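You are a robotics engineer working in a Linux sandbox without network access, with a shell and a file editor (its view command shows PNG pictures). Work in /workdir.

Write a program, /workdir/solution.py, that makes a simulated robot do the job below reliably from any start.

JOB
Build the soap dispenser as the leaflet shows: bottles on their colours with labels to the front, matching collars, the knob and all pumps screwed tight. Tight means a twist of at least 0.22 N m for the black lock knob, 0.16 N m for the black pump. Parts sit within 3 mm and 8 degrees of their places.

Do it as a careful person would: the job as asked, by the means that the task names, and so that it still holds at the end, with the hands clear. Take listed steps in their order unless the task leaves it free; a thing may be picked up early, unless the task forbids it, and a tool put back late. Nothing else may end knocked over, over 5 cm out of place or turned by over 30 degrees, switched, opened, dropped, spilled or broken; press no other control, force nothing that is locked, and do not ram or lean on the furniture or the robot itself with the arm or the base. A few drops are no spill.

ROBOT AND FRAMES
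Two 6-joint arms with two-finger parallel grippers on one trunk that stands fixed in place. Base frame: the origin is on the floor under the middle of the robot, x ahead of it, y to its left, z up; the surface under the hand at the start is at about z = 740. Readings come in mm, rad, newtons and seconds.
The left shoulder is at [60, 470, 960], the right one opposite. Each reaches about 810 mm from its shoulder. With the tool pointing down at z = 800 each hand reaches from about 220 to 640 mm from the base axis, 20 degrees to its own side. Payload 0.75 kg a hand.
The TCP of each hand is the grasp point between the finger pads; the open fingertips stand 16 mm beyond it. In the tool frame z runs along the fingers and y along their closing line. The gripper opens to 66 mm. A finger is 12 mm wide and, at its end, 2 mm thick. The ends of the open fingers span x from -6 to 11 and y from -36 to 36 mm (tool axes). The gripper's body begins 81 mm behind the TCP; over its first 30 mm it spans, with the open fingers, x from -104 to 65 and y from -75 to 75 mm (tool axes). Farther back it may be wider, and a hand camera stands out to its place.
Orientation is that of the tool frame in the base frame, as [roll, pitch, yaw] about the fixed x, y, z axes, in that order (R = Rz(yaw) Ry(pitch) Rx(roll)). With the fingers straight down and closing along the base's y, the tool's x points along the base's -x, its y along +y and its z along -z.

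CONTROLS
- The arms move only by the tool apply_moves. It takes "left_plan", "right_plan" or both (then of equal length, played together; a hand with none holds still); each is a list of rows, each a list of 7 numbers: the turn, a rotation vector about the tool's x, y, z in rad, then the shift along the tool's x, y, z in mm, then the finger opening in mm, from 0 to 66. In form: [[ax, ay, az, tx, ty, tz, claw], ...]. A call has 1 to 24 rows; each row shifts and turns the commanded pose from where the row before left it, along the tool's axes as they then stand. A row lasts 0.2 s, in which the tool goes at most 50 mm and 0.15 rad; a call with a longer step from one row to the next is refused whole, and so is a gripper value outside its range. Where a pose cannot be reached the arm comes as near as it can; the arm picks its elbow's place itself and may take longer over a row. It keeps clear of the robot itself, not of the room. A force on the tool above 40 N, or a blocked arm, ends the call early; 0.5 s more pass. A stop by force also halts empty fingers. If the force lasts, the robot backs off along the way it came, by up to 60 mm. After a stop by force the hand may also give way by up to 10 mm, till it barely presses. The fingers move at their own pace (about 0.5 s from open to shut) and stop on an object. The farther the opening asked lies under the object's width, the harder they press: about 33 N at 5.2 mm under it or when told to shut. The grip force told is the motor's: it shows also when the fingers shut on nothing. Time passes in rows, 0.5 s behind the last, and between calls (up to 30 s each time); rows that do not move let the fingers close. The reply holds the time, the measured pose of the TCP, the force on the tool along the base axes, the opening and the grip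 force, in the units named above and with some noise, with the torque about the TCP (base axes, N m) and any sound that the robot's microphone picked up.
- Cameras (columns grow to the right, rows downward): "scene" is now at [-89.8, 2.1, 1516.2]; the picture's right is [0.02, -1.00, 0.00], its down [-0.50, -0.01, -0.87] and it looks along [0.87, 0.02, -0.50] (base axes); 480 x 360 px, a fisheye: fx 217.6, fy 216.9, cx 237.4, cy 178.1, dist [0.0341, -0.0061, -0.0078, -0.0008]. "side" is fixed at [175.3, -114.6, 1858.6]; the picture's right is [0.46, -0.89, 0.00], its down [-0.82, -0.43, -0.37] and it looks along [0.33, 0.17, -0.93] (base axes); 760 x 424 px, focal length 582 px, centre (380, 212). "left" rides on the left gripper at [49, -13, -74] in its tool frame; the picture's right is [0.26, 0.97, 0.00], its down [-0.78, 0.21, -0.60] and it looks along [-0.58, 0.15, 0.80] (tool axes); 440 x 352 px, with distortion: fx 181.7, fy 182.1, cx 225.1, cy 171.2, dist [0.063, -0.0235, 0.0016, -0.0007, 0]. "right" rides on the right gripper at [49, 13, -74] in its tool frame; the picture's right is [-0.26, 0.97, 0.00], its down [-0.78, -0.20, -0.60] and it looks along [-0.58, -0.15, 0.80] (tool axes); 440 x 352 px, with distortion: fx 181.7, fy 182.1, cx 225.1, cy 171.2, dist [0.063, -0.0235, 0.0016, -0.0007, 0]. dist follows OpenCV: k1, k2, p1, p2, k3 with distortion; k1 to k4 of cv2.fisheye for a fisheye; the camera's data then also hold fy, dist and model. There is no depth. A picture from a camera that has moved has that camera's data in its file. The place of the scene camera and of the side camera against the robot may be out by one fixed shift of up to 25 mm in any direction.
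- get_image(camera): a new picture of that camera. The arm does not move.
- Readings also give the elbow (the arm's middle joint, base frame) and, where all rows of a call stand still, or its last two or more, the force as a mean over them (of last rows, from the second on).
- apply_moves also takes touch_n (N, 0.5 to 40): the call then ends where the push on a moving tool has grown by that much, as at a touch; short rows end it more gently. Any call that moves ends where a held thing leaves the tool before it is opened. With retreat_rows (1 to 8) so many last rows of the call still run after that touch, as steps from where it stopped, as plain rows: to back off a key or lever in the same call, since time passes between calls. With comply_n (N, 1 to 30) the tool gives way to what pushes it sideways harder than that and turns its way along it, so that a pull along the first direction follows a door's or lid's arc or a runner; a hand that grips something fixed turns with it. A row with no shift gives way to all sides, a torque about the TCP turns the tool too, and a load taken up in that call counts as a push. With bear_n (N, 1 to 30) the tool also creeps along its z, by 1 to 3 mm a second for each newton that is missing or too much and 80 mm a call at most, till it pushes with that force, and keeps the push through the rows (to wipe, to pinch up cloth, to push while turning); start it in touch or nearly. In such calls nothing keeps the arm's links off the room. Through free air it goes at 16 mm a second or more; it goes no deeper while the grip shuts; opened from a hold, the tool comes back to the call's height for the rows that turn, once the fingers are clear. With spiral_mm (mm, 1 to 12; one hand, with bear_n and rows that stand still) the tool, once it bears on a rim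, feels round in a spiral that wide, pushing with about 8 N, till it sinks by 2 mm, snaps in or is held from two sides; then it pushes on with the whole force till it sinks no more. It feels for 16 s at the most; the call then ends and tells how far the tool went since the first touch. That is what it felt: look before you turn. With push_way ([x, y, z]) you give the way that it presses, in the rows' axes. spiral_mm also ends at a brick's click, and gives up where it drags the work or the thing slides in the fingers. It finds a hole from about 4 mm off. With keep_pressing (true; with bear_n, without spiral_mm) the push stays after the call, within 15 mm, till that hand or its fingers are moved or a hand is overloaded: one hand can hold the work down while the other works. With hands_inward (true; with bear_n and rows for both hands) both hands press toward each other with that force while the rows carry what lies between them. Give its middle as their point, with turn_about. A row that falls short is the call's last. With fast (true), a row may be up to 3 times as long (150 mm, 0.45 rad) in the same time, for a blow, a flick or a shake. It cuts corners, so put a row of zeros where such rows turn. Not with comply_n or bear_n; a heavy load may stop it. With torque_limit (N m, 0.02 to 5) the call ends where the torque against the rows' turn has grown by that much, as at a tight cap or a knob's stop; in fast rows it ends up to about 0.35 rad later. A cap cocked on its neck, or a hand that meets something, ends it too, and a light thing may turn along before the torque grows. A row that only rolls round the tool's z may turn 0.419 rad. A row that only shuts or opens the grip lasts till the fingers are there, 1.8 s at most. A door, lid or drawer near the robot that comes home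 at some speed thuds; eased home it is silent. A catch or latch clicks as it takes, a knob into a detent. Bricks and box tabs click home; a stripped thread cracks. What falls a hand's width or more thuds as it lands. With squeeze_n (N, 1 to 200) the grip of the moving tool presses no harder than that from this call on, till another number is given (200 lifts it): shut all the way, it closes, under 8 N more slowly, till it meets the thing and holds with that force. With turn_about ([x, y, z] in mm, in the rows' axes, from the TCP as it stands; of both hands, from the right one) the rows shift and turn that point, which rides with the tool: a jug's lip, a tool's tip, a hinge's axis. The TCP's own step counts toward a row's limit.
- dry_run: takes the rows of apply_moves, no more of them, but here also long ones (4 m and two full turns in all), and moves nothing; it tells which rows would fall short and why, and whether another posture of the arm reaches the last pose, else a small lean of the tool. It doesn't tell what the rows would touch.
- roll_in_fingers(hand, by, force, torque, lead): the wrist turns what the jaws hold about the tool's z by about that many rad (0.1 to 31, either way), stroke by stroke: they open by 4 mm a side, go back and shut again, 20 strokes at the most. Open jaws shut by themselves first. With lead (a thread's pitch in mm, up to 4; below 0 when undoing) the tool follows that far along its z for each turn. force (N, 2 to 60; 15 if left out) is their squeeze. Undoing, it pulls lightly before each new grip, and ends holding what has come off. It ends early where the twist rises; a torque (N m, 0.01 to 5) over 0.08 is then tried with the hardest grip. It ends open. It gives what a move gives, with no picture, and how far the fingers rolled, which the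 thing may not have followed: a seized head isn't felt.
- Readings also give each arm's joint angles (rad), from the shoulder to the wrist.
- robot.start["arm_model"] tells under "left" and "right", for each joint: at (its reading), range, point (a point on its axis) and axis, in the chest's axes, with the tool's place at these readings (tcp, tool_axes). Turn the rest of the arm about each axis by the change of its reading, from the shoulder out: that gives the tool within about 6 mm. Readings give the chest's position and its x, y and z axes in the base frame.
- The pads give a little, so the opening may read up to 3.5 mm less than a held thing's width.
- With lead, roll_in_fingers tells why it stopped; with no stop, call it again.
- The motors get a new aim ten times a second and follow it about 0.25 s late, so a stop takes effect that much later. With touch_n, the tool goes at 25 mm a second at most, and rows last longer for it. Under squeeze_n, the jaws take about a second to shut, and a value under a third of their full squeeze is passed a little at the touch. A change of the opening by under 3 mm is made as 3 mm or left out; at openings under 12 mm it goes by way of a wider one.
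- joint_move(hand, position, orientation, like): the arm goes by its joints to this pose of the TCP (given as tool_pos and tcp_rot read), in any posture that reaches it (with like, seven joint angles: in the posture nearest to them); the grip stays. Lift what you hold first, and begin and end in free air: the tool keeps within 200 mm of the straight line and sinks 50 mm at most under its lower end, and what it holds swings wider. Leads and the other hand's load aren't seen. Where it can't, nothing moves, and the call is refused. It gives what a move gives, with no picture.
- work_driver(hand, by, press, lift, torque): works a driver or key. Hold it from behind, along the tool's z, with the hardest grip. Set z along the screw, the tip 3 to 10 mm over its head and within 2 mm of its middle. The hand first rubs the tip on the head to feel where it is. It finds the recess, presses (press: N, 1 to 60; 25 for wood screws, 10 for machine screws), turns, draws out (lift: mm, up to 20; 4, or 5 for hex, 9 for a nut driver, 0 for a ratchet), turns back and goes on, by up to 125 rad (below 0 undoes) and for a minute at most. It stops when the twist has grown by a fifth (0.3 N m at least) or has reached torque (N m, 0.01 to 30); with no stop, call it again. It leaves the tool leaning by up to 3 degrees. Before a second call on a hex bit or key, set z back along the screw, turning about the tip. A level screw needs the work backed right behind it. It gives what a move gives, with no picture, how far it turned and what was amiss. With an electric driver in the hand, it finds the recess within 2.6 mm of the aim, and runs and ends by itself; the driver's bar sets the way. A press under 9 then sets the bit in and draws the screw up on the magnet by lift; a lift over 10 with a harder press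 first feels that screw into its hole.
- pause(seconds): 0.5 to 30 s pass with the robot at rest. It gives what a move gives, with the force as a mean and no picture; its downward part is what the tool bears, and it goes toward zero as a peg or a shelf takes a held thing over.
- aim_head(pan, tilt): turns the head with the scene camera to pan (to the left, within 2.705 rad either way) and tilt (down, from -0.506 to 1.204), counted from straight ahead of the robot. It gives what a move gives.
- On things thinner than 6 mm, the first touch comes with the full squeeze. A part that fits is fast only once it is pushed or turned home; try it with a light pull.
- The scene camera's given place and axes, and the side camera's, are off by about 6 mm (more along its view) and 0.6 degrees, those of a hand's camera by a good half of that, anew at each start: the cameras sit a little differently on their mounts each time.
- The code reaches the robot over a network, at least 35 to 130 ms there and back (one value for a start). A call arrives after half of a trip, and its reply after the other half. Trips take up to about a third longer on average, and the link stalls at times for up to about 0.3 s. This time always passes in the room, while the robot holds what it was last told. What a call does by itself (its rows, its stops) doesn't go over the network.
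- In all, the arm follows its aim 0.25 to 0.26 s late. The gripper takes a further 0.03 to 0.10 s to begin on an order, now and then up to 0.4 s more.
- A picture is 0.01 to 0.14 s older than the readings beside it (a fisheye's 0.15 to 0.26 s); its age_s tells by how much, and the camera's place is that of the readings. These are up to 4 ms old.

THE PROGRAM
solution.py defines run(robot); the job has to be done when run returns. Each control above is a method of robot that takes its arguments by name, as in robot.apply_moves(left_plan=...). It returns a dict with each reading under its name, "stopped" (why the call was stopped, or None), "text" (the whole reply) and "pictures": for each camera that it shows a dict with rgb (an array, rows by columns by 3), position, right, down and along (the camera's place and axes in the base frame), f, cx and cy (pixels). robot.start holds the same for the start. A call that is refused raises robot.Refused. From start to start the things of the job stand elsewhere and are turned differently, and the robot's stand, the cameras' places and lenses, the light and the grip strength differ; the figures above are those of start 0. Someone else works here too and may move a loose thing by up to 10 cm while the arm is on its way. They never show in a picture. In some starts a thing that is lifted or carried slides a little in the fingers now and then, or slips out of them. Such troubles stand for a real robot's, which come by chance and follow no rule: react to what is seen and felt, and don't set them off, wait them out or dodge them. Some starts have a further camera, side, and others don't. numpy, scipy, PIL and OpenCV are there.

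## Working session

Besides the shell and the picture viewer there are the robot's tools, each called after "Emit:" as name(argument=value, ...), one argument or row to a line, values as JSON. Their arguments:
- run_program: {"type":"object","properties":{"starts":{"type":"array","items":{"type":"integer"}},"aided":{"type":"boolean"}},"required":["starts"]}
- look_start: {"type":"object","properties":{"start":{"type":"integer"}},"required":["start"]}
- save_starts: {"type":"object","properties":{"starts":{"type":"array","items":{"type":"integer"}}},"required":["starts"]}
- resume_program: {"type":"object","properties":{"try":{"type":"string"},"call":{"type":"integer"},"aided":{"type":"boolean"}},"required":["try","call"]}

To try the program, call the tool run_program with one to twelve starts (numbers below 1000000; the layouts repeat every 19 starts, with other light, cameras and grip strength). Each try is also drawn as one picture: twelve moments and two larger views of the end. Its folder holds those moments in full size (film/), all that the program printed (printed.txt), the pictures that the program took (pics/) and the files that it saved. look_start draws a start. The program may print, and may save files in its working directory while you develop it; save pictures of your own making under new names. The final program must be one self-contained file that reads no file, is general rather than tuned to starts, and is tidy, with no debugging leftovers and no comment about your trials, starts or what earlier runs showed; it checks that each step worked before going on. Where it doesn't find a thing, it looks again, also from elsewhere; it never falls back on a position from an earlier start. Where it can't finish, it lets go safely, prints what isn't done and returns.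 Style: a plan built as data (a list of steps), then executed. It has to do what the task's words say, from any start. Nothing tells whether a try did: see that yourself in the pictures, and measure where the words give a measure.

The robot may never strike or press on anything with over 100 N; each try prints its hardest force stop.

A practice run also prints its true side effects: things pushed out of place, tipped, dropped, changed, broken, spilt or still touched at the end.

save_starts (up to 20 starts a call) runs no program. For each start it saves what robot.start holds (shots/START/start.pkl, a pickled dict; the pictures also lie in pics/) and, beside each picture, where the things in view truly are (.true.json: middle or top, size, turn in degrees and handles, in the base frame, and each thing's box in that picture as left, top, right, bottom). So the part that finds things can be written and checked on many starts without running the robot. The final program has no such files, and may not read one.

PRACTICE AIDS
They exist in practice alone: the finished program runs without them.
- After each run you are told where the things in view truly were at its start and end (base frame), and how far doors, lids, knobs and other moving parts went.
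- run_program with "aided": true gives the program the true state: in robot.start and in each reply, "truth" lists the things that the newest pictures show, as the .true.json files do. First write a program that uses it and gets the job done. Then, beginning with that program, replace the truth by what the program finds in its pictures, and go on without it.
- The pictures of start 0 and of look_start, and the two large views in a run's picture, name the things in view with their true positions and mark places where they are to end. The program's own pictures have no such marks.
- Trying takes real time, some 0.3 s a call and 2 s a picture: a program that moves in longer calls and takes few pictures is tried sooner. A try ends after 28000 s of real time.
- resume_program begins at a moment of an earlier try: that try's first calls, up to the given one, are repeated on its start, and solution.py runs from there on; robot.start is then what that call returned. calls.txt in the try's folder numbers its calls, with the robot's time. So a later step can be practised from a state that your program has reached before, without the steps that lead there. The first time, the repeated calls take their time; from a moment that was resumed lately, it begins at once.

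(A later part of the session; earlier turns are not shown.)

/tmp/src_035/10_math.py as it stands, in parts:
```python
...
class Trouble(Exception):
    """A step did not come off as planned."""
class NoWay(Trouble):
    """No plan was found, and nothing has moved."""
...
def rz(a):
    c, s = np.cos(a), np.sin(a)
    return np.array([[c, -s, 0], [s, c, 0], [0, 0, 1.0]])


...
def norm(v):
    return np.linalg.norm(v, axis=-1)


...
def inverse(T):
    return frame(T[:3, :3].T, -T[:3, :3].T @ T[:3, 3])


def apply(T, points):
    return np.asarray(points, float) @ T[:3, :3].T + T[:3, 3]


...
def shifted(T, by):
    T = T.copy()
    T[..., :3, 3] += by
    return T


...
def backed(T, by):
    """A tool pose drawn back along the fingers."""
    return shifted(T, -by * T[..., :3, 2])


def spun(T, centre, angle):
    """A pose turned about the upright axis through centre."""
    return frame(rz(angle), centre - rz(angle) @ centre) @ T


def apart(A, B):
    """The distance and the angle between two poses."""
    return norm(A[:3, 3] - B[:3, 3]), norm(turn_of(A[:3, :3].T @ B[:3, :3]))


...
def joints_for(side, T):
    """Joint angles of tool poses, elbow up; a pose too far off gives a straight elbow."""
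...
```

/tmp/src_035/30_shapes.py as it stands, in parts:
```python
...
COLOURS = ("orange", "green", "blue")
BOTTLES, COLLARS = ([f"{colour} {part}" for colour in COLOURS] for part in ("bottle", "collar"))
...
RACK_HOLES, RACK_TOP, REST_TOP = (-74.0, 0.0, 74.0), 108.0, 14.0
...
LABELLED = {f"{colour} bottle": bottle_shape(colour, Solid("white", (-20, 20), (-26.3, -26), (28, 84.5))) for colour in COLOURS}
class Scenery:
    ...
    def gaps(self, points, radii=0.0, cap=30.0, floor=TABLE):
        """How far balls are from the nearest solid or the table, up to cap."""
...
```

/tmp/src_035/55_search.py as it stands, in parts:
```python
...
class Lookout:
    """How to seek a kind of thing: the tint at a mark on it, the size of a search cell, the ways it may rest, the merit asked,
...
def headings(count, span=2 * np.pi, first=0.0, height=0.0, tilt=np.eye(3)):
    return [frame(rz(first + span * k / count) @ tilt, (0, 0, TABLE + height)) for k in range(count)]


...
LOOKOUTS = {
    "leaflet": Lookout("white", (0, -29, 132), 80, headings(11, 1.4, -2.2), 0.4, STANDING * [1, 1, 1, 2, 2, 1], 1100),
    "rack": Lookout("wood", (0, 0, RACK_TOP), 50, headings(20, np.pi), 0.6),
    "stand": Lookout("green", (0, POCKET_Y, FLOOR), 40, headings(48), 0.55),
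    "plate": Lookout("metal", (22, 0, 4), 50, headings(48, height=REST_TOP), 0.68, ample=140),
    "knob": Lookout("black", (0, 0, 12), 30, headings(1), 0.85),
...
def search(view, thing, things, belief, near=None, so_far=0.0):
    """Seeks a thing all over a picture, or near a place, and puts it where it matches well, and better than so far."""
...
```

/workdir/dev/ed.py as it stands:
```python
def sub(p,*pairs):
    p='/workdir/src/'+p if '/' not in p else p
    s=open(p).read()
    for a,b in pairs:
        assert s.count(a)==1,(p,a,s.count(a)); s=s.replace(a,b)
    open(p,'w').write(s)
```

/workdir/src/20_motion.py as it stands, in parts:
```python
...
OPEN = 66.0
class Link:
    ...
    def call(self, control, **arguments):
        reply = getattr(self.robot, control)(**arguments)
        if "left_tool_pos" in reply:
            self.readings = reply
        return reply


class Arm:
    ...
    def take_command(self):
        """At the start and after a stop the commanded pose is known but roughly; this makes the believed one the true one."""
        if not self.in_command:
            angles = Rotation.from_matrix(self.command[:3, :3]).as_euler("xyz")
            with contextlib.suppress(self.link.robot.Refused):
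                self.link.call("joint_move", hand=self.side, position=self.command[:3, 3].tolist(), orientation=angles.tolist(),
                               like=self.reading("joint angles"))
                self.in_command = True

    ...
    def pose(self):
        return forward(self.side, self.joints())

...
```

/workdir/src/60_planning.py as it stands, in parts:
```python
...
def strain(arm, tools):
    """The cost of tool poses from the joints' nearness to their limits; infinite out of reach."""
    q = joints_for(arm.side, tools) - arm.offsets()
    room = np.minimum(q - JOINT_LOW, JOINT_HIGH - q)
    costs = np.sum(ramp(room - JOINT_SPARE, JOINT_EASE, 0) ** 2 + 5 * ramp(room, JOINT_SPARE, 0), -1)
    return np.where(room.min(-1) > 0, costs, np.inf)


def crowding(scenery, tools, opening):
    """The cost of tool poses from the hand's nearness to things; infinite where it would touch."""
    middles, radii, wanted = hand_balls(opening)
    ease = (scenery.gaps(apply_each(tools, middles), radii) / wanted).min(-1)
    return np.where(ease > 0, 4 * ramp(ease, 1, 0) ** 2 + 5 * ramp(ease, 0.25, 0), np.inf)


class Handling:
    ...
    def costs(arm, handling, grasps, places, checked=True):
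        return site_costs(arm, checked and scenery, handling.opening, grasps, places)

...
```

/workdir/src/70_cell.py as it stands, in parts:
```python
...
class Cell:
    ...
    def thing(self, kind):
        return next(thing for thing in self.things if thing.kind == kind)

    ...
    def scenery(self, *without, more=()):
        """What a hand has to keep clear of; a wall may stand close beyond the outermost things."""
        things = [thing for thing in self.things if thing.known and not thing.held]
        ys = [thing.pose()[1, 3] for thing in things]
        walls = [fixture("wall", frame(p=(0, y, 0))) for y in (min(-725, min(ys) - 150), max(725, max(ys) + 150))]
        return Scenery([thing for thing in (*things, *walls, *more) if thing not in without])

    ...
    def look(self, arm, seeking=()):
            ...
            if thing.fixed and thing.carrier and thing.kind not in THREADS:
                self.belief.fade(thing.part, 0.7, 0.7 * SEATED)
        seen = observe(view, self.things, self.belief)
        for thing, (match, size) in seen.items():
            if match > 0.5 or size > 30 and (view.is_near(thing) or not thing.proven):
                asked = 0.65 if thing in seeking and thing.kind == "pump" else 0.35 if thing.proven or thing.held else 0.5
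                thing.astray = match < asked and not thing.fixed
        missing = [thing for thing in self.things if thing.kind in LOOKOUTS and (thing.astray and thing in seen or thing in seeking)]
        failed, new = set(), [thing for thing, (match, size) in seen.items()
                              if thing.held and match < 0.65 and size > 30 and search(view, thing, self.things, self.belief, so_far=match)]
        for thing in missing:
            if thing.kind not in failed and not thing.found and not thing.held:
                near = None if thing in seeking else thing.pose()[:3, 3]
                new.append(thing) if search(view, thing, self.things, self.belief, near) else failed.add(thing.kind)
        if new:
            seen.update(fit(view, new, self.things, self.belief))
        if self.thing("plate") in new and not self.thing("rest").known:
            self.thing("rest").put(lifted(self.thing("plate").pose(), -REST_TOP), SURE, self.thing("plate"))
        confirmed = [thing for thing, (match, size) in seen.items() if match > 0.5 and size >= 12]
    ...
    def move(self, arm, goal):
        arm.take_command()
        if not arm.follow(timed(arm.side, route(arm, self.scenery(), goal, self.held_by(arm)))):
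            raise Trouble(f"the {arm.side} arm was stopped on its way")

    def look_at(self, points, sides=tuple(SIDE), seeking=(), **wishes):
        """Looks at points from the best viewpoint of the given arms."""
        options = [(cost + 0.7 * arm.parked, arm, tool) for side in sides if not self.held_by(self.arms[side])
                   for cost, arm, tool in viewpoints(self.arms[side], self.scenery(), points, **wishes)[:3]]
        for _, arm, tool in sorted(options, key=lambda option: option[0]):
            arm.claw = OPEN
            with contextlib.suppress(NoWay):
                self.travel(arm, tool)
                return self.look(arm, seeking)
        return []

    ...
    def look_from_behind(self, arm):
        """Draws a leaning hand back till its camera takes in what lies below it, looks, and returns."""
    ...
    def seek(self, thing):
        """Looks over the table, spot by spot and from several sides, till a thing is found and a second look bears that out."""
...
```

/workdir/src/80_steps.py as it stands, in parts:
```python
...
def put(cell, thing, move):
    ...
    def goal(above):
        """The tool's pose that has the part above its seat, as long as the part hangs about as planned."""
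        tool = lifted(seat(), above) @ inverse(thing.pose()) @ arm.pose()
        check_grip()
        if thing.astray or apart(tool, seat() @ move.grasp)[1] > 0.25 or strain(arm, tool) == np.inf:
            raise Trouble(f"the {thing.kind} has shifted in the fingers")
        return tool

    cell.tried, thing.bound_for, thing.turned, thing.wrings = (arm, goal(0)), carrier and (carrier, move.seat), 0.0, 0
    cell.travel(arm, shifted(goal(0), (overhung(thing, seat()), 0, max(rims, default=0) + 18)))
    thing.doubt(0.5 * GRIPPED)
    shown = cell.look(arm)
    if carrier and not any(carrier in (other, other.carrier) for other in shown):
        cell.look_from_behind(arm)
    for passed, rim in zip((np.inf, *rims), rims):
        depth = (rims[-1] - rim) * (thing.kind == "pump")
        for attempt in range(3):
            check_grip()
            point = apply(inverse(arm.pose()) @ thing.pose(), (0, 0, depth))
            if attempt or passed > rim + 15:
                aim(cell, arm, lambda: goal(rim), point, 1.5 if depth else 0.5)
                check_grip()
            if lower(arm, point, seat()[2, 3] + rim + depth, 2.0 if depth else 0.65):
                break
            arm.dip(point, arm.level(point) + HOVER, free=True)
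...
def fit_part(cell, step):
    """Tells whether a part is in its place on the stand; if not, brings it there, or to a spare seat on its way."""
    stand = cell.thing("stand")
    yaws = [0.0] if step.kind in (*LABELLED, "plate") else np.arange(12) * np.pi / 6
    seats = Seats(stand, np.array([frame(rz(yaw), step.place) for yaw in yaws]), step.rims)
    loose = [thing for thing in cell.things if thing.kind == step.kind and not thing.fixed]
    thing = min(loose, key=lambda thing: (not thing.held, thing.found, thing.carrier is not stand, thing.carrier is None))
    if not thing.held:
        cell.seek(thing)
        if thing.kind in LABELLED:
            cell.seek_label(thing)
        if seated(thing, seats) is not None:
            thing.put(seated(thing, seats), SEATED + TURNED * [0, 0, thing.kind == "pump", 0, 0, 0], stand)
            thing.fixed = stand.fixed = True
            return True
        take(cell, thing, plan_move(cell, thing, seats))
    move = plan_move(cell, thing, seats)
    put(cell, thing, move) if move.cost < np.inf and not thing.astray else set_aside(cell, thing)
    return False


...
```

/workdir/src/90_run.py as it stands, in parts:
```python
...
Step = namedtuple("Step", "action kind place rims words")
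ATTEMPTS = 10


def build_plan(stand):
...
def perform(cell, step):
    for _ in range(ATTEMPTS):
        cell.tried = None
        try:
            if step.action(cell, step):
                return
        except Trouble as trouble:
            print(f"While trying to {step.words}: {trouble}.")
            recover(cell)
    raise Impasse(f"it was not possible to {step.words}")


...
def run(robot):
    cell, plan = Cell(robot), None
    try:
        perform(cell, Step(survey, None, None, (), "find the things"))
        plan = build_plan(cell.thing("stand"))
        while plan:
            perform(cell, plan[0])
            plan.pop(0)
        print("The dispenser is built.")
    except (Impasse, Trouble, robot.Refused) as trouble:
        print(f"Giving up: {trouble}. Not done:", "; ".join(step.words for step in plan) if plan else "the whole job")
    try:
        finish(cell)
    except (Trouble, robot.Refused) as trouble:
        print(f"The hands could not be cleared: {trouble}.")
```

```bash
cd /workdir; ls -d runs/*/ | wc -l; grep -l "STEP 14" runs/*/trace.txt | wc -l; grep -H "slipped out\|not seen in the fingers\|has shifted\|did not come up" runs/0[23]*/printed.txt | sed 's/runs.//; s/.printed.txt:While trying to//' | cut -c1-150 | tail -40; grep -H "held thing left" runs/0[23]*/trace.txt | grep -v tighten | sed 's/runs.//; s/.trace.txt//' | cut -c1-130 | tail -20
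```

```text
112
36
026_start10 set the lock knob on the post: the knob did not come up.
026_start5 lay the lock plate over the necks: the plate slipped out of the fingers.
031_start76 set a pump into the green bottle: the pump slipped out of the fingers.
032_start93 set a pump into the orange bottle: the pump slipped out of the fingers.
032_start94 set a pump into the blue bottle: the pump slipped out of the fingers.
034_start112 set a pump into the blue bottle: the pump slipped out of the fingers.
035_start132 set a pump into the blue bottle: the pump has shifted in the fingers.
026_start10:#224 t394    >> take stopped in row 10 (right hand): the held thing left the tool; the commanded pose is now the measu
031_start76:#698 t1103    >> put>aim>settle stopped in row 4 (right hand): the held thing left the tool; the commanded pose is now
032_start76:#182 t304    >> put>travel stopped in row 4 (left hand): the held thing left the tool; the commanded pose is now the m
032_start93:#1768 t1762    >> put>aim>settle heard: thud | stops so far: 2, the hardest at 50 N | stopped in row 6 (right hand): t
032_start94:#616 t923    >> put>aim>settle stopped in row 6 (right hand): the held thing left the tool; the commanded pose is now 
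034_start112:#1450 t1768    >> put>dip stopped in row 3 (right hand): the held thing left the tool; the commanded pose is now the 
```

```bash
cd /workdir/dev; python3 - <<'E'
from ed import sub
sub('80_steps.py',
('''        cell.look_from_behind(arm)
''','''        cell.look_from_behind(arm)
    if carrier and carrier.astray or apart(goal(0), cell.tried[1])[0] > 35:
        raise Trouble(f"the place for the {thing.kind} is not as it was seen")
'''),
('''    if not thing.held:
        cell.seek(thing)
        if thing.kind in LABELLED:''','''    cell.seek(stand)
    if not thing.held:
        cell.seek(thing)
        if thing.kind in LABELLED:'''))
E
cd ..; cat src/*.py > /tmp/all.py; python3 - <<'E'
import ast,collections,re
src=open('/tmp/all.py').read(); t=ast.parse(src)
words=collections.Counter(re.findall(r'[A-Za-z_]\w*',re.sub(r'""".*?"""','',src,flags=re.S)))
for n in ast.walk(t):
    if isinstance(n,(ast.FunctionDef,ast.ClassDef)) and words[n.name]<2: print('unused def',n.name)
    if isinstance(n,ast.Attribute) and isinstance(n.ctx,ast.Store) and words[n.attr]<2: print('unused attr',n.attr)
    if isinstance(n,ast.FunctionDef):
        st={x.id for x in ast.walk(n) if isinstance(x,ast.Name) and isinstance(x.ctx,ast.Store)}|{a.arg for a in n.args.args}
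        ld={x.id for x in ast.walk(n) if isinstance(x,ast.Name) and isinstance(x.ctx,ast.Load)}
        if st-ld-{'_','self'}: print('unused local',n.name,st-ld-{'_','self'})
for n in t.body:
    if isinstance(n,ast.Assign):
        for x in ast.walk(n):
            if isinstance(x,ast.Name) and isinstance(x.ctx,ast.Store) and words[x.id]<2: print('unused const',x.id)
L=src.split('\n'); print(len(L),collections.Counter(min(len(l)//10*10,200) for l in L if len(l)>120))
E
cat src/10_math.py
```

```text
unused local survey {'step'}
unused def run
unused def __len__
2115 Counter({120: 59, 130: 34, 140: 6, 150: 2})
import contextlib
import copy
from collections import namedtuple

import cv2
import numpy as np
from scipy.spatial.transform import Rotation

# ---------------------------------------------------------------- geometry

UP = np.array([0.0, 0.0, 1.0])
SIDE = {"left": -1, "right": 1}
UPPER_ARM, FOREARM, HAND = np.array([60.0, 0.0, 300.0]), 300.0, 199.7
JOINT_LOW = np.array([-2.9, -1.7, 0.33, -2.3, 0.22, -2.92])
JOINT_HIGH = np.array([2.9, 1.16, 2.90, 2.3, 2.10, 2.92])


class Trouble(Exception):
    """A step did not come off as planned."""


class NoWay(Trouble):
    """No plan was found, and nothing has moved."""


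class Impasse(Exception):
    """The job cannot go on."""


def rx(a):
    c, s = np.cos(a), np.sin(a)
    return np.array([[1.0, 0, 0], [0, c, -s], [0, s, c]])


def ry(a):
    c, s = np.cos(a), np.sin(a)
    return np.array([[c, 0, s], [0, 1.0, 0], [-s, 0, c]])


def rz(a):
    c, s = np.cos(a), np.sin(a)
    return np.array([[c, -s, 0], [s, c, 0], [0, 0, 1.0]])


def turned(vector):
    return cv2.Rodrigues(np.asarray(vector, float))[0]


def turn_of(R):
    return Rotation.from_matrix(R).as_rotvec()


def wrap(a):
    return (a + np.pi) % (2 * np.pi) - np.pi


def norm(v):
    return np.linalg.norm(v, axis=-1)


def unit(v):
    v = np.asarray(v, float)
    return v / (norm(v)[..., None] + 1e-12)


def frame(R=None, p=(0, 0, 0)):
    T = np.eye(4)
    if R is not None:
        T[:3, :3] = R
    T[:3, 3] = p
    return T


def inverse(T):
    return frame(T[:3, :3].T, -T[:3, :3].T @ T[:3, 3])


def apply(T, points):
    return np.asarray(points, float) @ T[:3, :3].T + T[:3, 3]


def apply_each(poses, points):
    return points @ np.swapaxes(poses[..., :3, :3], -1, -2) + poses[..., None, :3, 3]


def shifted(T, by):
    T = T.copy()
    T[..., :3, 3] += by
    return T


def lifted(T, by):
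    return shifted(T, UP * by)


def backed(T, by):
    """A tool pose drawn back along the fingers."""
    return shifted(T, -by * T[..., :3, 2])


def spun(T, centre, angle):
    """A pose turned about the upright axis through centre."""
    return frame(rz(angle), centre - rz(angle) @ centre) @ T


def apart(A, B):
    """The distance and the angle between two poses."""
    return norm(A[:3, 3] - B[:3, 3]), norm(turn_of(A[:3, :3].T @ B[:3, :3]))


def nudge(v):
    """The frame of a small turn v[:3] and shift v[3:]."""
    return frame(turned(v[:3]), v[3:])


def between(A, B, share):
    R = A[:3, :3] @ turned(share * turn_of(A[:3, :3].T @ B[:3, :3]))
    return frame(R, A[:3, 3] + share * (B[:3, 3] - A[:3, 3]))


def heading(T):
    return np.arctan2(T[1, 0], T[0, 0])


def upright(T):
    return T[2, 2] > 0.8


def pointing(yaw, lean=0.0):
    """Tool axes: the fingers point down, leaning toward the direction yaw, where the camera looks."""
    return rz(yaw) @ ry(np.pi - lean)


def shoulder(side):
    return np.array([60.0, -470.0 * SIDE[side], 960.0])


def arm_frames(side, q):
    """The elbow, the tool's frame, and the axis of each joint with a point on it."""
    s, base = SIDE[side], shoulder(side)
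    R1 = rz(s * q[0])
    R2 = R1 @ ry(q[1])
    elbow = base + R2 @ UPPER_ARM
    R3 = R2 @ ry(q[2])
    wrist = elbow + FOREARM * R3[:, 2]
    R4 = R3 @ rz(s * q[3])
    R6 = R4 @ ry(q[4]) @ rz(s * q[5])
    axes = np.array([s * UP, R1[:, 1], R1[:, 1], s * R3[:, 2], R4[:, 1], s * R6[:, 2]])
    return frame(R6, wrist + HAND * R6[:, 2]), axes, np.array([base, base, elbow, wrist, wrist, wrist])


def forward(side, q):
    return arm_frames(side, q)[0]


def joints_for(side, T):
    """Joint angles of tool poses, elbow up; a pose too far off gives a straight elbow."""
    s = SIDE[side]
    w = T[..., :3, 3] - HAND * T[..., :3, 2] - shoulder(side)
    bearing, radius = np.arctan2(w[..., 1], w[..., 0]), norm(w[..., :2])
    upper, crank = norm(UPPER_ARM), np.arctan2(UPPER_ARM[0], UPPER_ARM[2])
    bend = np.arccos(np.clip((norm(w) ** 2 - upper ** 2 - FOREARM ** 2) / (2 * upper * FOREARM), -1, 1))
    lift = np.arctan2(radius, w[..., 2]) - np.arctan2(FOREARM * np.sin(bend), upper + FOREARM * np.cos(bend))
    out = np.stack([np.cos(bearing), np.sin(bearing), 0 * bearing], -1)
    cos, sin = np.cos(lift + bend)[..., None], np.sin(lift + bend)[..., None]
    M = np.stack([cos * out - sin * UP, out @ rz(-np.pi / 2), sin * out + cos * UP], -2) @ T[..., :3, :3]
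    return np.stack([s * bearing, lift - crank, bend + crank, s * np.arctan2(M[..., 1, 2], M[..., 0, 2]),
                     np.arccos(np.clip(M[..., 2, 2], -1, 1)), s * np.arctan2(M[..., 2, 1], -M[..., 2, 0])], -1)


def within_reach(side, T):
    """Tool poses, drawn toward the shoulder as far as is needed to keep the elbow bent."""
    w = T[..., :3, 3] - HAND * T[..., :3, 2] - shoulder(side)
    return shifted(T, -unit(w) * np.maximum(norm(w) - 598, 0)[..., None])


def within_limits(q):
    return bool(np.all(q > JOINT_LOW) and np.all(q < JOINT_HIGH))
```

```bash
cd /workdir; awk 'length>130 {print FILENAME":"FNR": "$0}' src/*.py | sed 's/^src.//'
```

```text
20_motion.py:170:         """Joint angles from which a dip brings a point of the tool to its goal; the heavy joints move in jerks and are left alone."""
50_vision.py:11: FINGER_EDGES = np.array([[[8.3, 2.5, 14.63], [13.4, 12.69, -9.99], [1, 1, 0]], [[5.35, 0, 16.26], [-1.77, -0.18, 15.81], [0, 0, 1]],
50_vision.py:92:                 lines = corners[:, None, None] + (corners[None, :, None] - corners[:, None, None]) * np.linspace(0, 0.5, 5)[:, None]
50_vision.py:153:         rows = [[*(a + (b - a) * share + [0, self.opening / 2, 0]) * [1, side, 1], *(b - a) * [1, side, 1] / 10, *out * [1, side, 1]]
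50_vision.py:183:         return pixels, normals, scale, np.concatenate([np.cross(points[:, None], gradient), gradient], -1) @ (twists - self.twists)
50_vision.py:198:         trials = np.stack(np.meshgrid(*[np.arange(-(3.5 * s // gap), 3.5 * s // gap + 1) * gap / s for s in sizes]), -1).reshape(-1, 3)
50_vision.py:226:         tinted = ramp(self.agreement(outline.tints, outline.signs, pixels, np.maximum(1.5, 1.5 * scale)[:, None] * normals), 0.02, 0.2)
55_search.py:37:     "plate": [LOOKOUTS["plate"], Lookout("metal", (22, 0, 4), 50, headings(48, height=REST_TOP / 2), 0.68, LYING * [1, 1, 1, 1, 1, 2.5])],
55_search.py:38:     **{kind: [LOOKOUTS[kind], Lookout(colour, (0, 0, 70), 50, LYING_BOTTLES, 0.55, LYING)] for kind, colour in zip(BOTTLES, COLOURS)},
55_search.py:92:     poses = [tool @ frame(ry(swing), (0, 0, thing.handling.depth + slide)) @ frame(p=(0, 0, -thing.handling.depth)) @ inverse(tool) @ thing.pose()
55_search.py:138:             guesses += [guess for rack in things if rack.kind == "rack" and rack.known for guess in guesses_in_rack(view, probe, rack)]
55_search.py:186:     """For each turn of a pump about its axis: above 0 where the picture shows a black strip in the spout's place, below 0 where not."""
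60_planning.py:58:     "plate": [Handling("plate", 31.8, 52, (0, 43, 2), 4.5, (-0.3, 0, 0.1, 0.2, 0.3, 0.4, 0.55, 0.7, 0.85), (-np.pi / 2, np.pi / 2)),
60_planning.py:66:                               Handling("blue bottle", 52, OPEN, (0, 0, 58), 6, (-1.0, 0.8, 1.0, 1.2), np.arange(4) * np.pi / 2, 4.0)]),
60_planning.py:91:     """Where a part can be set down for a while: the plate on its rest, anything else on the bare table, a pump also in the rack."""
60_planning.py:94:         poses = [rest.pose() @ frame(rz(yaw + skew)) @ frame(p=(0, y, REST_TOP)) for yaw in (0, np.pi) for skew in (-0.2, 0, 0.2) for y in (-20, 0, 19)]
60_planning.py:101:         poses = [shifted(pose, spot) for spot in spots if cv2.pointPolygonTest(cell.ground, spot[:2].tolist(), True) > 10 for pose in rests]
60_planning.py:106:         holes = [hole for hole in np.array([(x, 0, RACK_TOP) for x in RACK_HOLES]) if scenery.gaps(apply(rack.pose(), [hole + 15 * UP]))[0] > 5]
60_planning.py:123:         return [(arm, handling, handling.grasps[cost < least], cost[cost < least]) for arm, handling, cost in options if cost.min() < least]
60_planning.py:129:         tables = [(cost + costs(arm, handling, grasps, places) + extra, arm, handling, grasps) for arm, handling, grasps, cost in starts]
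60_planning.py:145:         best = min(best, cheapest(spare, (DETOUR + squeeze[chosen] + least_costs(ends, spare, True))[:, None]), key=lambda move: move.cost)
60_planning.py:153:     rows = [norm(np.diff(poses[:, :3, 3], axis=0)) / 38, np.arccos(np.clip(cosines, -1, 1)) / 0.135, np.abs(np.diff(path, axis=0)).max(1) / 0.16]
60_planning.py:181:         poses = [shifted(pose, up * UP + back * inward) for up in (40, 90, 150) for back in (0, 60, 140) if pose[2, 3] + up < 1120]
60_planning.py:182:         stops = [joints_for(arm.side, pose) for pose in (*poses, backed(pose, 60))] + [q - (0, up, 0, 0, 0, 0) for up in (0.15, 0.3)]
60_planning.py:188:     pairs = sorted(((a + b + np.abs(p - q).max() / 0.16, a + b, p, q) for a, p in starts for b, q in ends), key=lambda pair: pair[0])
60_planning.py:212:     turns, leans, backs = np.array([(turn, lean, back) for turn in np.arange(-7, 8) * 0.35 for lean in (-0.25, 0.0, 0.25, 0.5, 0.75) for back in distances]).T
60_planning.py:228:         costs[k] += 6 * np.mean(shown[k] & (depths < norm(points - eyes[k, :3, 3]) - 30)) + 2 * crowding(scenery, tools[k], OPEN + 20)
70_cell.py:71:         missing = [thing for thing in self.things if thing.kind in LOOKOUTS and (thing.astray and thing in seen or thing in seeking)]
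70_cell.py:73:                               if thing.held and match < 0.65 and size > 30 and search(view, thing, self.things, self.belief, so_far=match)]
70_cell.py:154:         views = [(spot, yaw) for spot in hints for yaw in (0.0, 1.2, -1.2)] + [(spot, yaw) for yaw in (0.0, 1.2) for spot in spots]
80_steps.py:98:     """Dips a point of the tool past the level of a rim, pecking along a spiral where the part catches; tells whether it got past."""
80_steps.py:111:         aside = spun(shifted(goal, spacing * k ** 0.5 * rz(2.4 * k)[:, 0]), apply(goal, point), 0.008 * k ** 0.5 * np.sin(1.7 * k))
80_steps.py:248: # The part's height when it is down; the grip's height on it, its depth beyond the TCP, its width and the opening for it; mm a turn;
80_steps.py:273:             usable = (np.maximum(strain(arm, tools), crowding(scenery, tools, thread.opening + 4)) < 1.9) & (np.abs(tools[:, 2, 1]) < slant)
80_steps.py:275:                 options.append(((yaws[b - 1] - yaws[a]) * (1 - norm(lean)) * (1 - 0.1 * arm.parked), arm, lean, yaws[a], yaws[b - 1]))
80_steps.py:324:         """Adds twist in small steps; tells whether it has come to what is needed, with a margin that slipping fingers may lack."""
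80_steps.py:388:     things = [thing for thing in cell.things if thing.kind == step.kind and thing.fixed and norm(thing.pose()[:3, 3] - place) < 30]
90_run.py:14:     plan += [Step(fit_part, f"{colour} bottle", (POCKET_X[colour], POCKET_Y, FLOOR), (15,), f"stand the {colour} bottle on its colour")
90_run.py:19:     plan += [Step(fit_part, f"{colour} collar", (POCKET_X[colour], POCKET_Y, PLATE_TOP), (23,), f"put the {colour} collar on its bottle")
```

```bash
cd /workdir; cat src/50_vision.py | sed -n 1,235p
```

```text
# ---------------------------------------------------------------- pictures

# Of two tints that meet at an outline, the earlier one tells what to look for.
ORDER = {tint: rank for rank, tint in enumerate(("shade", *TINTS[:-1], None))}
CONTRASTS = np.array([[1, 0, -1], [-0.8, 1.6, -0.8], [-1, 0, 1], [-0.4] * 3, [0.4] * 3, [1, 0, -1], [0.33] * 3, [-0.4] * 3])
BLEED = np.array([0.3, 0.3, 0.3, 0.22, 0.0, 0.1, 0.0, 0.3])  # pixels that a tint loses to its surroundings
TELLING = np.array([1, 1, 1, 1, 0.4, 1, 1, 1])  # white parts look grey in the shade
NEAR = 450.0  # a thing farther from the camera is not judged by its match
# A finger at y > 0 with the jaws shut: its straight outlines (ends and outward way), and its two convex parts.
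FINGER_EDGES = np.array([[[8.3, 2.5, 14.63], [13.4, 12.69, -9.99], [1, 1, 0]], [[5.35, 0, 16.26], [-1.77, -0.18, 15.81], [0, 0, 1]],
                         [[-4.0, 0.51, 9.69], [-16.95, 4.15, -25.93], [-1, 0, 0]]])
FINGER_PARTS = [np.array(part) + [0.5, 0, -0.8] for part in (
    [[7.5, 0, 17], [7.6, 2, 17], [-2.5, 0, 17], [-2.5, 2, 17], [19, 5, -36], [18.6, 24, -36], [-27, 7, -52], [-27, 28, -52]],
    [[15, 4, -24], [15, 19, -24], [26, 6, -42], [26, 29, -42], [27, 7, -52], [27, 30, -52], [-27, 7, -52], [-27, 30, -52],
     [-27, 8, -80], [-27, 30, -80], [15, 8, -68], [15, 30, -68]])]


def ramp(value, low, high):
    return np.clip((value - low) / (high - low), 0, 1)


class Outline:
    """Outline samples of one thing, in its frame, each with the tint that marks it and that tint's side."""

    def __init__(self, thing, points, tangents, outward, tints, signs):
        self.thing, self.points, self.tangents, self.outward = thing, points, tangents, outward
        self.tints, self.signs = tints, signs

    def __len__(self):
        return len(self.points)

    def only(self, chosen):
        return Outline(self.thing, *(a[chosen] for a in (self.points, self.tangents, self.outward, self.tints, self.signs)))


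class View:
    """A picture and the camera that took it."""

    def __init__(self, picture, camera, hand=None, opening=OPEN):
        self.lens, self.camera, self.hand, self.opening = picture, camera, hand, opening
        self.height, self.width = picture["rgb"].shape[:2]
        self.refresh()
        rgb = cv2.GaussianBlur(picture["rgb"].astype(np.float32), (0, 0), 0.6)
        self.mask_fingers()
        rgb /= self.table_colour(rgb)
        light = rgb.mean(2)
        self.light, self.contrast = light + 0.15, np.einsum("hwc,kc->khw", rgb, CONTRASTS).astype(np.float32)
        red, green, blue = np.moveaxis(rgb, 2, 0) / (light + 0.1)
        level = np.log(light + 0.05)
        self.likeness = np.array([
            ramp(red - blue, 0.2, 0.7) * ramp(red - green, 0.15, 0.45),
            ramp(green - np.maximum(red, blue), 0.06, 0.3), ramp(blue - red, 0.12, 0.5),
            ramp(light, 0.85, 0.3) * ramp(np.ptp(rgb, axis=2), 0.25, 0.15), ramp(light, 1.0, 1.35),
            ramp(red - blue, 0.2, 0.5) * ramp(red - green, 0.5, 0.38), 4 * level, -2 * level], np.float32)

    def refresh(self):
        self.pose, self.twists = self.camera.place()
        self.eye = self.pose[:3, 3]

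    def is_near(self, thing, within=NEAR):
        return norm(thing.pose()[:3, 3] - self.eye) < within

    def project(self, points):
        return self.through_lens((points - self.eye) @ self.pose[:3, :3])

    def through_lens(self, local):
        flat = local[..., :2] / np.maximum(local[..., 2:], 0.5)
        k, square = self.lens["dist"], np.sum(flat ** 2, -1, keepdims=True)
        if self.lens["model"] == "fisheye":
            angle = np.arctan(np.sqrt(square))
            flat = flat * angle / np.sqrt(square + 1e-12) * np.polyval([*k[3::-1], 1], angle ** 2)
        else:
            skew = np.array([k[3], k[2]])
            flat = flat * (np.polyval([k[4], k[1], k[0], 1], np.minimum(square, 3)) + 2 * np.clip(flat, -2, 2) @ skew[:, None]) \
                + np.minimum(square, 3) * skew
        return flat * [self.lens["f"], self.lens["fy"]] + [self.lens["cx"], self.lens["cy"]]

    def on_level(self, pixels, z):
        """Where the rays of pixels meet a level plane."""
        matrix = np.array([[self.lens["f"], 0, self.lens["cx"]], [0, self.lens["fy"], self.lens["cy"]], [0, 0, 1]])
        undistort = cv2.fisheye.undistortPoints if self.lens["model"] == "fisheye" else cv2.undistortPoints
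        flat = undistort(np.asarray(pixels, float).reshape(-1, 1, 2), matrix, np.array(self.lens["dist"], float))[:, 0]
        rays = np.c_[flat, np.ones(len(flat))] @ self.pose[:3, :3].T
        return self.eye + rays * (z - self.eye[2]) / np.minimum(rays[:, 2:], -1e-3)

    def mask_fingers(self):
        hidden = np.zeros((self.height, self.width), np.uint8)
        for side in (-1, 1) if self.hand else ():
            for part in FINGER_PARTS:
                corners = (part + [0, self.opening / 2, 0]) * [1, side, 1]
                lines = corners[:, None, None] + (corners[None, :, None] - corners[:, None, None]) * np.linspace(0, 0.5, 5)[:, None]
                pixels = self.project(apply(self.hand.place()[0], lines.reshape(-1, 3)))
                cv2.fillConvexPoly(hidden, cv2.convexHull(np.clip(pixels, -2000, 2000).astype(np.int32)), 1)
        self.clear = 1 - cv2.dilate(hidden, np.ones((5, 5), np.uint8))
        self.clear[[0, 1, -2, -1], :] = self.clear[:, [0, 1, -2, -1]] = 0

    def table_colour(self, rgb):
        """The camera's colour of the bare table, from its pictures so far."""
        spots = np.mgrid[220:700:12, -550:550:12, TABLE:TABLE + 1].reshape(3, -1).T
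        pixels = self.project(spots)
        seen = self.pick(rgb, pixels[self.pick(self.clear, pixels) > 0])
        if len(seen) > 300 and self.eye[2] > TABLE + 270:
            self.camera.greys.append(np.median(seen, 0))
        return np.median(self.camera.greys or [np.median(rgb, (0, 1))], 0).astype(np.float32)

    def pick(self, image, pixels, layers=None):
        u = np.clip(pixels[..., 0] + 0.5, 0, self.width - 1).astype(int)
        v = np.clip(pixels[..., 1] + 0.5, 0, self.height - 1).astype(int)
        return image[v, u] if layers is None else image[layers, v, u]

    def blend(self, images, layers, pixels):
        corner = np.floor(pixels)
        u, v = np.moveaxis(pixels - corner, -1, 0)
        return sum(weight * self.pick(images, corner + step, layers) for step, weight in
                   (((0, 0), (1 - u) * (1 - v)), ((1, 0), u * (1 - v)), ((0, 1), (1 - u) * v), ((1, 1), u * v)))

    def image_of(self, outline, pose):
        """The samples' places in the room and the picture, their normals, lengths and the pixels in a mm."""
        points = apply(pose, outline.points)
        pixels = self.project(points)
        along = self.project(apply(pose, outline.points + 0.1 * outline.tangents)) - pixels
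        across = self.project(apply(pose, outline.points + 0.1 * outline.outward)) - pixels
        normals = unit(along[:, ::-1] * [1, -1])
        scale = 10 * np.sum(normals * across, 1)
        return points, pixels, normals * np.sign(scale)[:, None], 10 * norm(along), np.abs(scale) + 1e-6

    def bare_outline(self, thing, pose, spacing):
        """A thing's outline, spacing pixels apart, as if nothing hid it; and the solid of each sample."""
        points, tangents, outward, owner = thing.shape.outline(apply(inverse(pose), self.eye))
        outline = Outline(thing, points, tangents, outward, thing.shape.tints[owner], np.ones(len(points)))
        chosen = np.diff(np.cumsum(self.image_of(outline, pose)[3]) // spacing, prepend=-1) > 0
        return outline.only(chosen), owner[chosen]

    def trace(self, thing, scenery):
        """The part of a thing's outline that this picture should show."""
        pose = thing.pose()
        outline, owner = self.bare_outline(thing, pose, 2.0)
        points, pixels, normals, _, scale = self.image_of(outline, pose)
        shown = np.all([self.pick(self.clear, pixels + k * normals) > 0 for k in (-1.5, 1.5)], 0)
        shown &= (points - self.eye) @ self.pose[:3, 2] > 25
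        outline, owner, points, step = outline.only(shown), owner[shown], points[shown], np.maximum(1.2, 1.5 / scale[shown])
        outward = outline.outward @ pose[:3, :3].T
        depth = np.minimum(step, np.array([solid.half.min() for solid in thing.shape.solids])[owner])
        beside = np.r_[points - depth[:, None] * outward, points + step[:, None] * outward]
        inside, outside = scenery.first_hits(self.eye, beside)[0].reshape(2, -1)
        ranks, tints = np.array([ORDER[solid.tint] for solid in scenery.solids] + [ORDER[None]]), scenery.tints
        own = ranks[inside] < ranks[outside]
        outline.tints, outline.signs = np.where(own, tints[inside], tints[outside]), np.where(own, 1, -1)
        return outline.only((inside == scenery.first[thing] + owner) & (ranks[inside] != ranks[outside]))

    def finger_outline(self):
        rows = [[*(a + (b - a) * share + [0, self.opening / 2, 0]) * [1, side, 1], *(b - a) * [1, side, 1] / 10, *out * [1, side, 1]]
                for side in (-1, 1) for a, b, out in FINGER_EDGES for share in np.linspace(0, 1, 14)]
        points, tangents, outward = np.hsplit(np.array(rows), 3)
        return Outline(self.hand, points, tangents, unit(outward), np.full(len(rows), BLACK), np.ones(len(rows)))

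    def agreement(self, tints, signs, pixels, across):
        """From -1 to 1: how well the tints on both sides of pixels match an outline there."""
        step = self.pick(self.likeness, pixels - across, tints) - self.pick(self.likeness, pixels + across, tints)
        step = np.clip(np.where(tints == METAL, np.abs(step), signs * step), -1, 1)
        return np.where(self.pick(self.clear, pixels) > 0, step, 0.2)

    def edges_near(self, outline, pixels, normals, reach):
        """How far along its normal each sample's edge lies, and how plain that edge is."""
        offsets = np.arange(-reach - 1.5, reach + 1.6, 0.5)
        probes = pixels[:, None] + normals[:, None] * offsets[:, None]
        profile = self.blend(self.contrast, outline.tints[:, None], probes)
        step = (profile[:, :-4] - profile[:, 4:]) / self.pick(self.light, pixels)[:, None]
        step = np.where(outline.tints[:, None] == METAL, np.abs(step), outline.signs[:, None] * step)
        left, middle, right = step[:, :-2], step[:, 1:-1], step[:, 2:]
        peaks = middle * ((middle >= left) & (middle > right))
        best = np.argmax(peaks * np.exp(-0.5 * (offsets[3:-3] / (reach + 0.5)) ** 2), 1)[:, None]
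        left, middle, right, peak = (np.take_along_axis(a, best, 1)[:, 0] for a in (left, middle, right, peaks))
        found = offsets[3:-3][best[:, 0]] + 0.25 * np.clip((right - left) / np.maximum(2 * middle - left - right, 1e-6), -1, 1)
        return found + outline.signs * BLEED[outline.tints], ramp(peak, 0.04, 0.16)

    def slopes(self, outline):
        """The samples in the picture, and how their pixels move with each correction."""
        pose, twists = outline.thing.place()
        points, pixels, normals, _, scale = self.image_of(outline, pose)
        gradient = np.stack([self.project(points + 0.1 * axis) - pixels for axis in np.eye(3)], -1) * 10
        return pixels, normals, scale, np.concatenate([np.cross(points[:, None], gradient), gradient], -1) @ (twists - self.twists)

    def align(self, outlines, belief):
        """Tries shifts along the most doubtful ways and moves the belief to the one that matches best."""
        pixels, normals, _, slopes = (np.concatenate(a) for a in zip(*map(self.slopes, outlines)))
        some = slice(None, None, len(pixels) // 250 + 1)
        tints, signs = (np.concatenate([getattr(o, name) for o in outlines])[some] for name in ("tints", "signs"))
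        pixels, normals, slopes = pixels[some], normals[some], slopes[some]
        flat = slopes.reshape(-1, slopes.shape[-1])
        variances, ways = np.linalg.eigh(flat @ belief.spread @ flat.T)
        sizes = np.sqrt(np.maximum(variances[-3:], 1e-9) / len(pixels))
        if sizes[-1] < 1.0:
            return
        modes = belief.spread @ flat.T @ ways[:, -3:] / np.sqrt(np.maximum(variances[-3:], 1e-9))
        gap = max(2.0, sizes.prod() ** (1 / 3) / 3.5)
        trials = np.stack(np.meshgrid(*[np.arange(-(3.5 * s // gap), 3.5 * s // gap + 1) * gap / s for s in sizes]), -1).reshape(-1, 3)
        moved = pixels + np.einsum("nik,tk->tni", slopes @ modes, trials)
        scores = self.agreement(tints, signs, moved, gap * normals).mean(1) - 0.006 * np.sum(trials ** 2, 1)
        belief.state += modes @ trials[np.argmax(scores)]
        self.refresh()

    def refine(self, outlines, belief, prior, reaches):
        """Draws the outlines onto the edges; gives the new covariance."""
        for reach in reaches:
            information, pull = 0, 0
            for outline in outlines:
                pixels, normals, scale, slopes = self.slopes(outline)
                found, plain = self.edges_near(outline, pixels, normals, reach)
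                noise = np.hypot(0.35, 0.25 * scale) * np.where(outline.tints == METAL, 2, 1)
                weights = plain / (1 + (found / (0.3 * reach + 0.5 * noise)) ** 2)
                weights /= noise ** 2 * max(1, plain.sum() / 12)
                slopes = np.einsum("ni,nik->nk", normals, slopes)
                information = information + slopes.T @ (weights[:, None] * slopes)
                pull = pull + slopes.T @ (weights * (found + slopes @ (belief.state - prior)))
            spread = np.linalg.solve(np.eye(len(prior)) + belief.spread @ information, belief.spread)
            belief.state = prior + spread @ pull
            self.refresh()
        return (spread + spread.T) / 2

    def match(self, outline):
        """The share of an outline that lies on edges of the right tint."""
        _, pixels, normals, _, scale = self.image_of(outline, outline.thing.place()[0])
        found, plain = self.edges_near(outline, pixels, normals, 2.5)
        tinted = ramp(self.agreement(outline.tints, outline.signs, pixels, np.maximum(1.5, 1.5 * scale)[:, None] * normals), 0.02, 0.2)
        return np.average(plain * tinted * (np.abs(found) < 1.2 + 0.5 * scale), weights=TELLING[outline.tints])


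def fit(view, sought, things, belief, least=0.45):
    """Fits things to a picture. Gives the match and the outline's size of each that the picture should show."""
    def outlines():
        scenery = Scenery(things)
        return [outline for outline in (view.trace(thing, scenery) for thing in sought) if len(outline) >= 8]
```

```bash
cd /workdir; cat src/*.py > /tmp/before.py; cat > /tmp/wrap.py <<'E'
# breaks long lines at a marker; the continuation is aligned with the innermost open bracket
import sys
CUTS={
'50_vision.py':[' [[5.35, 0, 16.26]',' * np.linspace(0, 0.5, 5)',' *out * [1, side, 1]]',' np.concatenate([np.cross(points[:, None], gradient)',' for s in sizes]), -1)',' np.maximum(1.5, 1.5 * scale)[:, None] * normals), 0.02'],
'55_search.py':[' Lookout("metal", (22, 0, 4), 50, headings(48, height=REST_TOP / 2)',' for kind, colour in zip(BOTTLES, COLOURS)}',' @ inverse(tool) @ thing.pose()',' for guess in guesses_in_rack'],
'60_planning.py':[' (-np.pi / 2, np.pi / 2)),',' np.arange(4) * np.pi / 2, 4.0)',' for yaw in (0, np.pi) for skew',' if cv2.pointPolygonTest',' if scenery.gaps(apply(rack.pose()',' for arm, handling, cost in options if',' for arm, handling, grasps, cost in starts]',' key=lambda move: move.cost)',' np.abs(np.diff(path, axis=0))',' for up in (40, 90, 150)',' key=lambda pair',' for lean in (-0.25, 0.0'],
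'70_cell.py':[' if thing.kind in LOOKOUTS and (thing.astray'],
'90_run.py':[' f"stand the {colour}',' f"put the {colour}'],
}
for f,cuts in CUTS.items():
    out=[]
    for l in open('/workdir/src/'+f).read().split('\n'):
        c=next((c for c in cuts if c in l),None) if len(l)>130 else None
        if c:
            i=l.index(c); st=[]; q=False
            for k,ch in enumerate(l[:i]):
                if ch=='"': q=not q
                elif q: pass
                elif ch in '([{': st.append(k)
                elif ch in ')]}': st.pop()
            if st: out+=[l[:i],' '*(st[-1]+1)+l[i+1:]]; continue
        out.append(l)
    open('/workdir/src/'+f,'w').write('\n'.join(out))
E
python3 /tmp/wrap.py; cat src/*.py > /tmp/after.py; python3 -c "
import ast; print(ast.dump(ast.parse(open('/tmp/before.py').read()))==ast.dump(ast.parse(open('/tmp/after.py').read())))"; cd dev; python3 - <<'E'
from ed import sub
sub('10_math.py',('import contextlib\n','''"""Builds the soap dispenser: bottles, lock plate, lock knob, collars and pumps, in the leaflet's order.

Shape models are fitted to the hand cameras' pictures. One belief holds the places of the things together with the joint
offsets of both arms, so every look also calibrates the hand that is about to act. The job is a list of steps (build_plan);
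each step is repeated till it finds its own result in the pictures or the readings.
"""
import contextlib
'''))
sub('20_motion.py',
('''"""Joint angles from which a dip brings a point of the tool to its goal; the heavy joints move in jerks and are left alone."""''',
 '''"""Joint angles from which a dip brings a point of the tool to its goal; the jerky heavy joints are left alone."""'''),
('''        reply = getattr(self.robot, control)(**arguments)
''','''        try:
            reply = getattr(self.robot, control)(**arguments)
        except self.robot.Refused as refusal:
            raise NoWay(f"the robot refused {control} ({refusal})") from refusal
'''),
('contextlib.suppress(self.link.robot.Refused)','contextlib.suppress(NoWay)'))
sub('50_vision.py',
('''                lines = corners[:, None, None] + (corners[None, :, None] - corners[:, None, None]) * np.linspace(0, 0.5, 5)[:, None]
''','''                starts, ends = corners[:, None, None], corners[None, :, None]
                lines = starts + (ends - starts) * np.linspace(0, 0.5, 5)[:, None]
'''),
('''        return pixels, normals, scale, np.concatenate([np.cross(points[:, None], gradient), gradient], -1) @ (twists - self.twists)
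''','''        by_twist = np.concatenate([np.cross(points[:, None], gradient), gradient], -1)
        return pixels, normals, scale, by_twist @ (twists - self.twists)
'''))
sub('55_search.py',
('''"""For each turn of a pump about its axis: above 0 where the picture shows a black strip in the spout's place, below 0 where not."""''',
 '''"""For each turn of a pump about its axis: above 0 where the picture shows a black strip in the spout's place, else below."""'''))
sub('60_planning.py',
('''"""Where a part can be set down for a while: the plate on its rest, anything else on the bare table, a pump also in the rack."""''',
 '''"""Where a part can be set down for a while: the plate on its rest, the others on the table, a pump also in the rack."""'''),
('''        stops = [joints_for(arm.side, pose) for pose in (*poses, backed(pose, 60))] + [q - (0, up, 0, 0, 0, 0) for up in (0.15, 0.3)]
''','''        stops = [joints_for(arm.side, pose) for pose in (*poses, backed(pose, 60))]
        stops += [q - (0, up, 0, 0, 0, 0) for up in (0.15, 0.3)]
'''),
('''        costs[k] += 6 * np.mean(shown[k] & (depths < norm(points - eyes[k, :3, 3]) - 30)) + 2 * crowding(scenery, tools[k], OPEN + 20)
''','''        hidden = shown[k] & (depths < norm(points - eyes[k, :3, 3]) - 30)
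        costs[k] += 6 * np.mean(hidden) + 2 * crowding(scenery, tools[k], OPEN + 20)
'''))
sub('70_cell.py',
('''        failed, new = set(), [thing for thing, (match, size) in seen.items()
                              if thing.held and match < 0.65 and size > 30 and search(view, thing, self.things, self.belief, so_far=match)]
''','''        new = [thing for thing, (match, size) in seen.items()
               if thing.held and match < 0.65 and size > 30 and search(view, thing, self.things, self.belief, so_far=match)]
        failed = set()
'''),
('''        views = [(spot, yaw) for spot in hints for yaw in (0.0, 1.2, -1.2)] + [(spot, yaw) for yaw in (0.0, 1.2) for spot in spots]
''','''        views = [(spot, yaw) for spot in hints for yaw in (0.0, 1.2, -1.2)]
        views += [(spot, yaw) for yaw in (0.0, 1.2) for spot in spots]
'''))
sub('80_steps.py',
('''"""Dips a point of the tool past the level of a rim, pecking along a spiral where the part catches; tells whether it got past."""''',
 '''"""Dips a point of the tool past a rim's level, pecking along a spiral where the part catches; tells whether it got past."""'''),
('''        aside = spun(shifted(goal, spacing * k ** 0.5 * rz(2.4 * k)[:, 0]), apply(goal, point), 0.008 * k ** 0.5 * np.sin(1.7 * k))
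''','''        aside = shifted(goal, spacing * k ** 0.5 * rz(2.4 * k)[:, 0])
        aside = spun(aside, apply(goal, point), 0.008 * k ** 0.5 * np.sin(1.7 * k))
'''),
('''# The part's height when it is down; the grip's height on it, its depth beyond the TCP, its width and the opening for it; mm a turn;
# the rad till the thread has surely caught and till it is down, and the N m then; how far from level the closing line may get.
''','''# The part's height when it is down; the grip's height on it, its depth beyond the TCP, its width and the opening for it;
# mm a turn; the rad till the thread has surely caught and till the part is down, and the N m asked then; how far from level
# the closing line may get in a stroke.
'''),
('''            usable = (np.maximum(strain(arm, tools), crowding(scenery, tools, thread.opening + 4)) < 1.9) & (np.abs(tools[:, 2, 1]) < slant)
''','''            costs = np.maximum(strain(arm, tools), crowding(scenery, tools, thread.opening + 4))
            usable = (costs < 1.9) & (np.abs(tools[:, 2, 1]) < slant)
'''),
('''                options.append(((yaws[b - 1] - yaws[a]) * (1 - norm(lean)) * (1 - 0.1 * arm.parked), arm, lean, yaws[a], yaws[b - 1]))
''','''                merit = (yaws[b - 1] - yaws[a]) * (1 - norm(lean)) * (1 - 0.1 * arm.parked)
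                options.append((merit, arm, lean, yaws[a], yaws[b - 1]))
'''),
('''"""Adds twist in small steps; tells whether it has come to what is needed, with a margin that slipping fingers may lack."""''',
 '''"""Adds twist in small steps; tells whether it has come to what is asked, with less to spare after the fingers slipped."""'''),
('''    things = [thing for thing in cell.things if thing.kind == step.kind and thing.fixed and norm(thing.pose()[:3, 3] - place) < 30]
''','''    things = [thing for thing in cell.things
              if thing.kind == step.kind and thing.fixed and norm(thing.pose()[:3, 3] - place) < 30]
'''))
sub('90_run.py',
('''ATTEMPTS = 10
''','''ATTEMPTS = 10
SETBACKS = (Trouble, ValueError, cv2.error)  # the last two come from a picture that yields no usable fit
'''),
('except Trouble as trouble','except SETBACKS as trouble'),
('except (Impasse, Trouble, robot.Refused) as trouble','except (Impasse, *SETBACKS) as trouble'),
('except (Trouble, robot.Refused) as trouble','except SETBACKS as trouble'))
E
cd ..; awk 'length>130 {print FILENAME":"FNR": "$0}' src/*.py; cat src/*.py > /tmp/after.py; diff /tmp/before.py /tmp/after.py | grep "^>" | sed -n 1,200p | cut -c1-140 | grep -A1 -B1 "^>  \{20,\}" | head -90
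```

```text
True
> FINGER_EDGES = np.array([[[8.3, 2.5, 14.63], [13.4, 12.69, -9.99], [1, 1, 0]],
>                          [[5.35, 0, 16.26], [-1.77, -0.18, 15.81], [0, 0, 1]],
>                 starts, ends = corners[:, None, None], corners[None, :, None]
--
>         trials = np.stack(np.meshgrid(*[np.arange(-(3.5 * s // gap), 3.5 * s // gap + 1) * gap / s
>                                         for s in sizes]), -1).reshape(-1, 3)
>         tinted = ramp(self.agreement(outline.tints, outline.signs, pixels,
>                                      np.maximum(1.5, 1.5 * scale)[:, None] * normals), 0.02, 0.2)
>     "plate": [LOOKOUTS["plate"],
--
>             guesses += [guess for rack in things if rack.kind == "rack" and rack.known
>                         for guess in guesses_in_rack(view, probe, rack)]
>     """For each turn of a pump about its axis: above 0 where the picture shows a black strip in the spout's place, else below."""
>     "plate": [Handling("plate", 31.8, 52, (0, 43, 2), 4.5, (-0.3, 0, 0.1, 0.2, 0.3, 0.4, 0.55, 0.7, 0.85),
>                        (-np.pi / 2, np.pi / 2)),
>                               Handling("blue bottle", 52, OPEN, (0, 0, 58), 6, (-1.0, 0.8, 1.0, 1.2),
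>                                        np.arange(4) * np.pi / 2, 4.0)]),
>     """Where a part can be set down for a while: the plate on its rest, the others on the table, a pump also in the rack."""
--
>     turns, leans, backs = np.array([(turn, lean, back) for turn in np.arange(-7, 8) * 0.35
>                                     for lean in (-0.25, 0.0, 0.25, 0.5, 0.75) for back in distances]).T
>         hidden = shown[k] & (depths < norm(points - eyes[k, :3, 3]) - 30)
```

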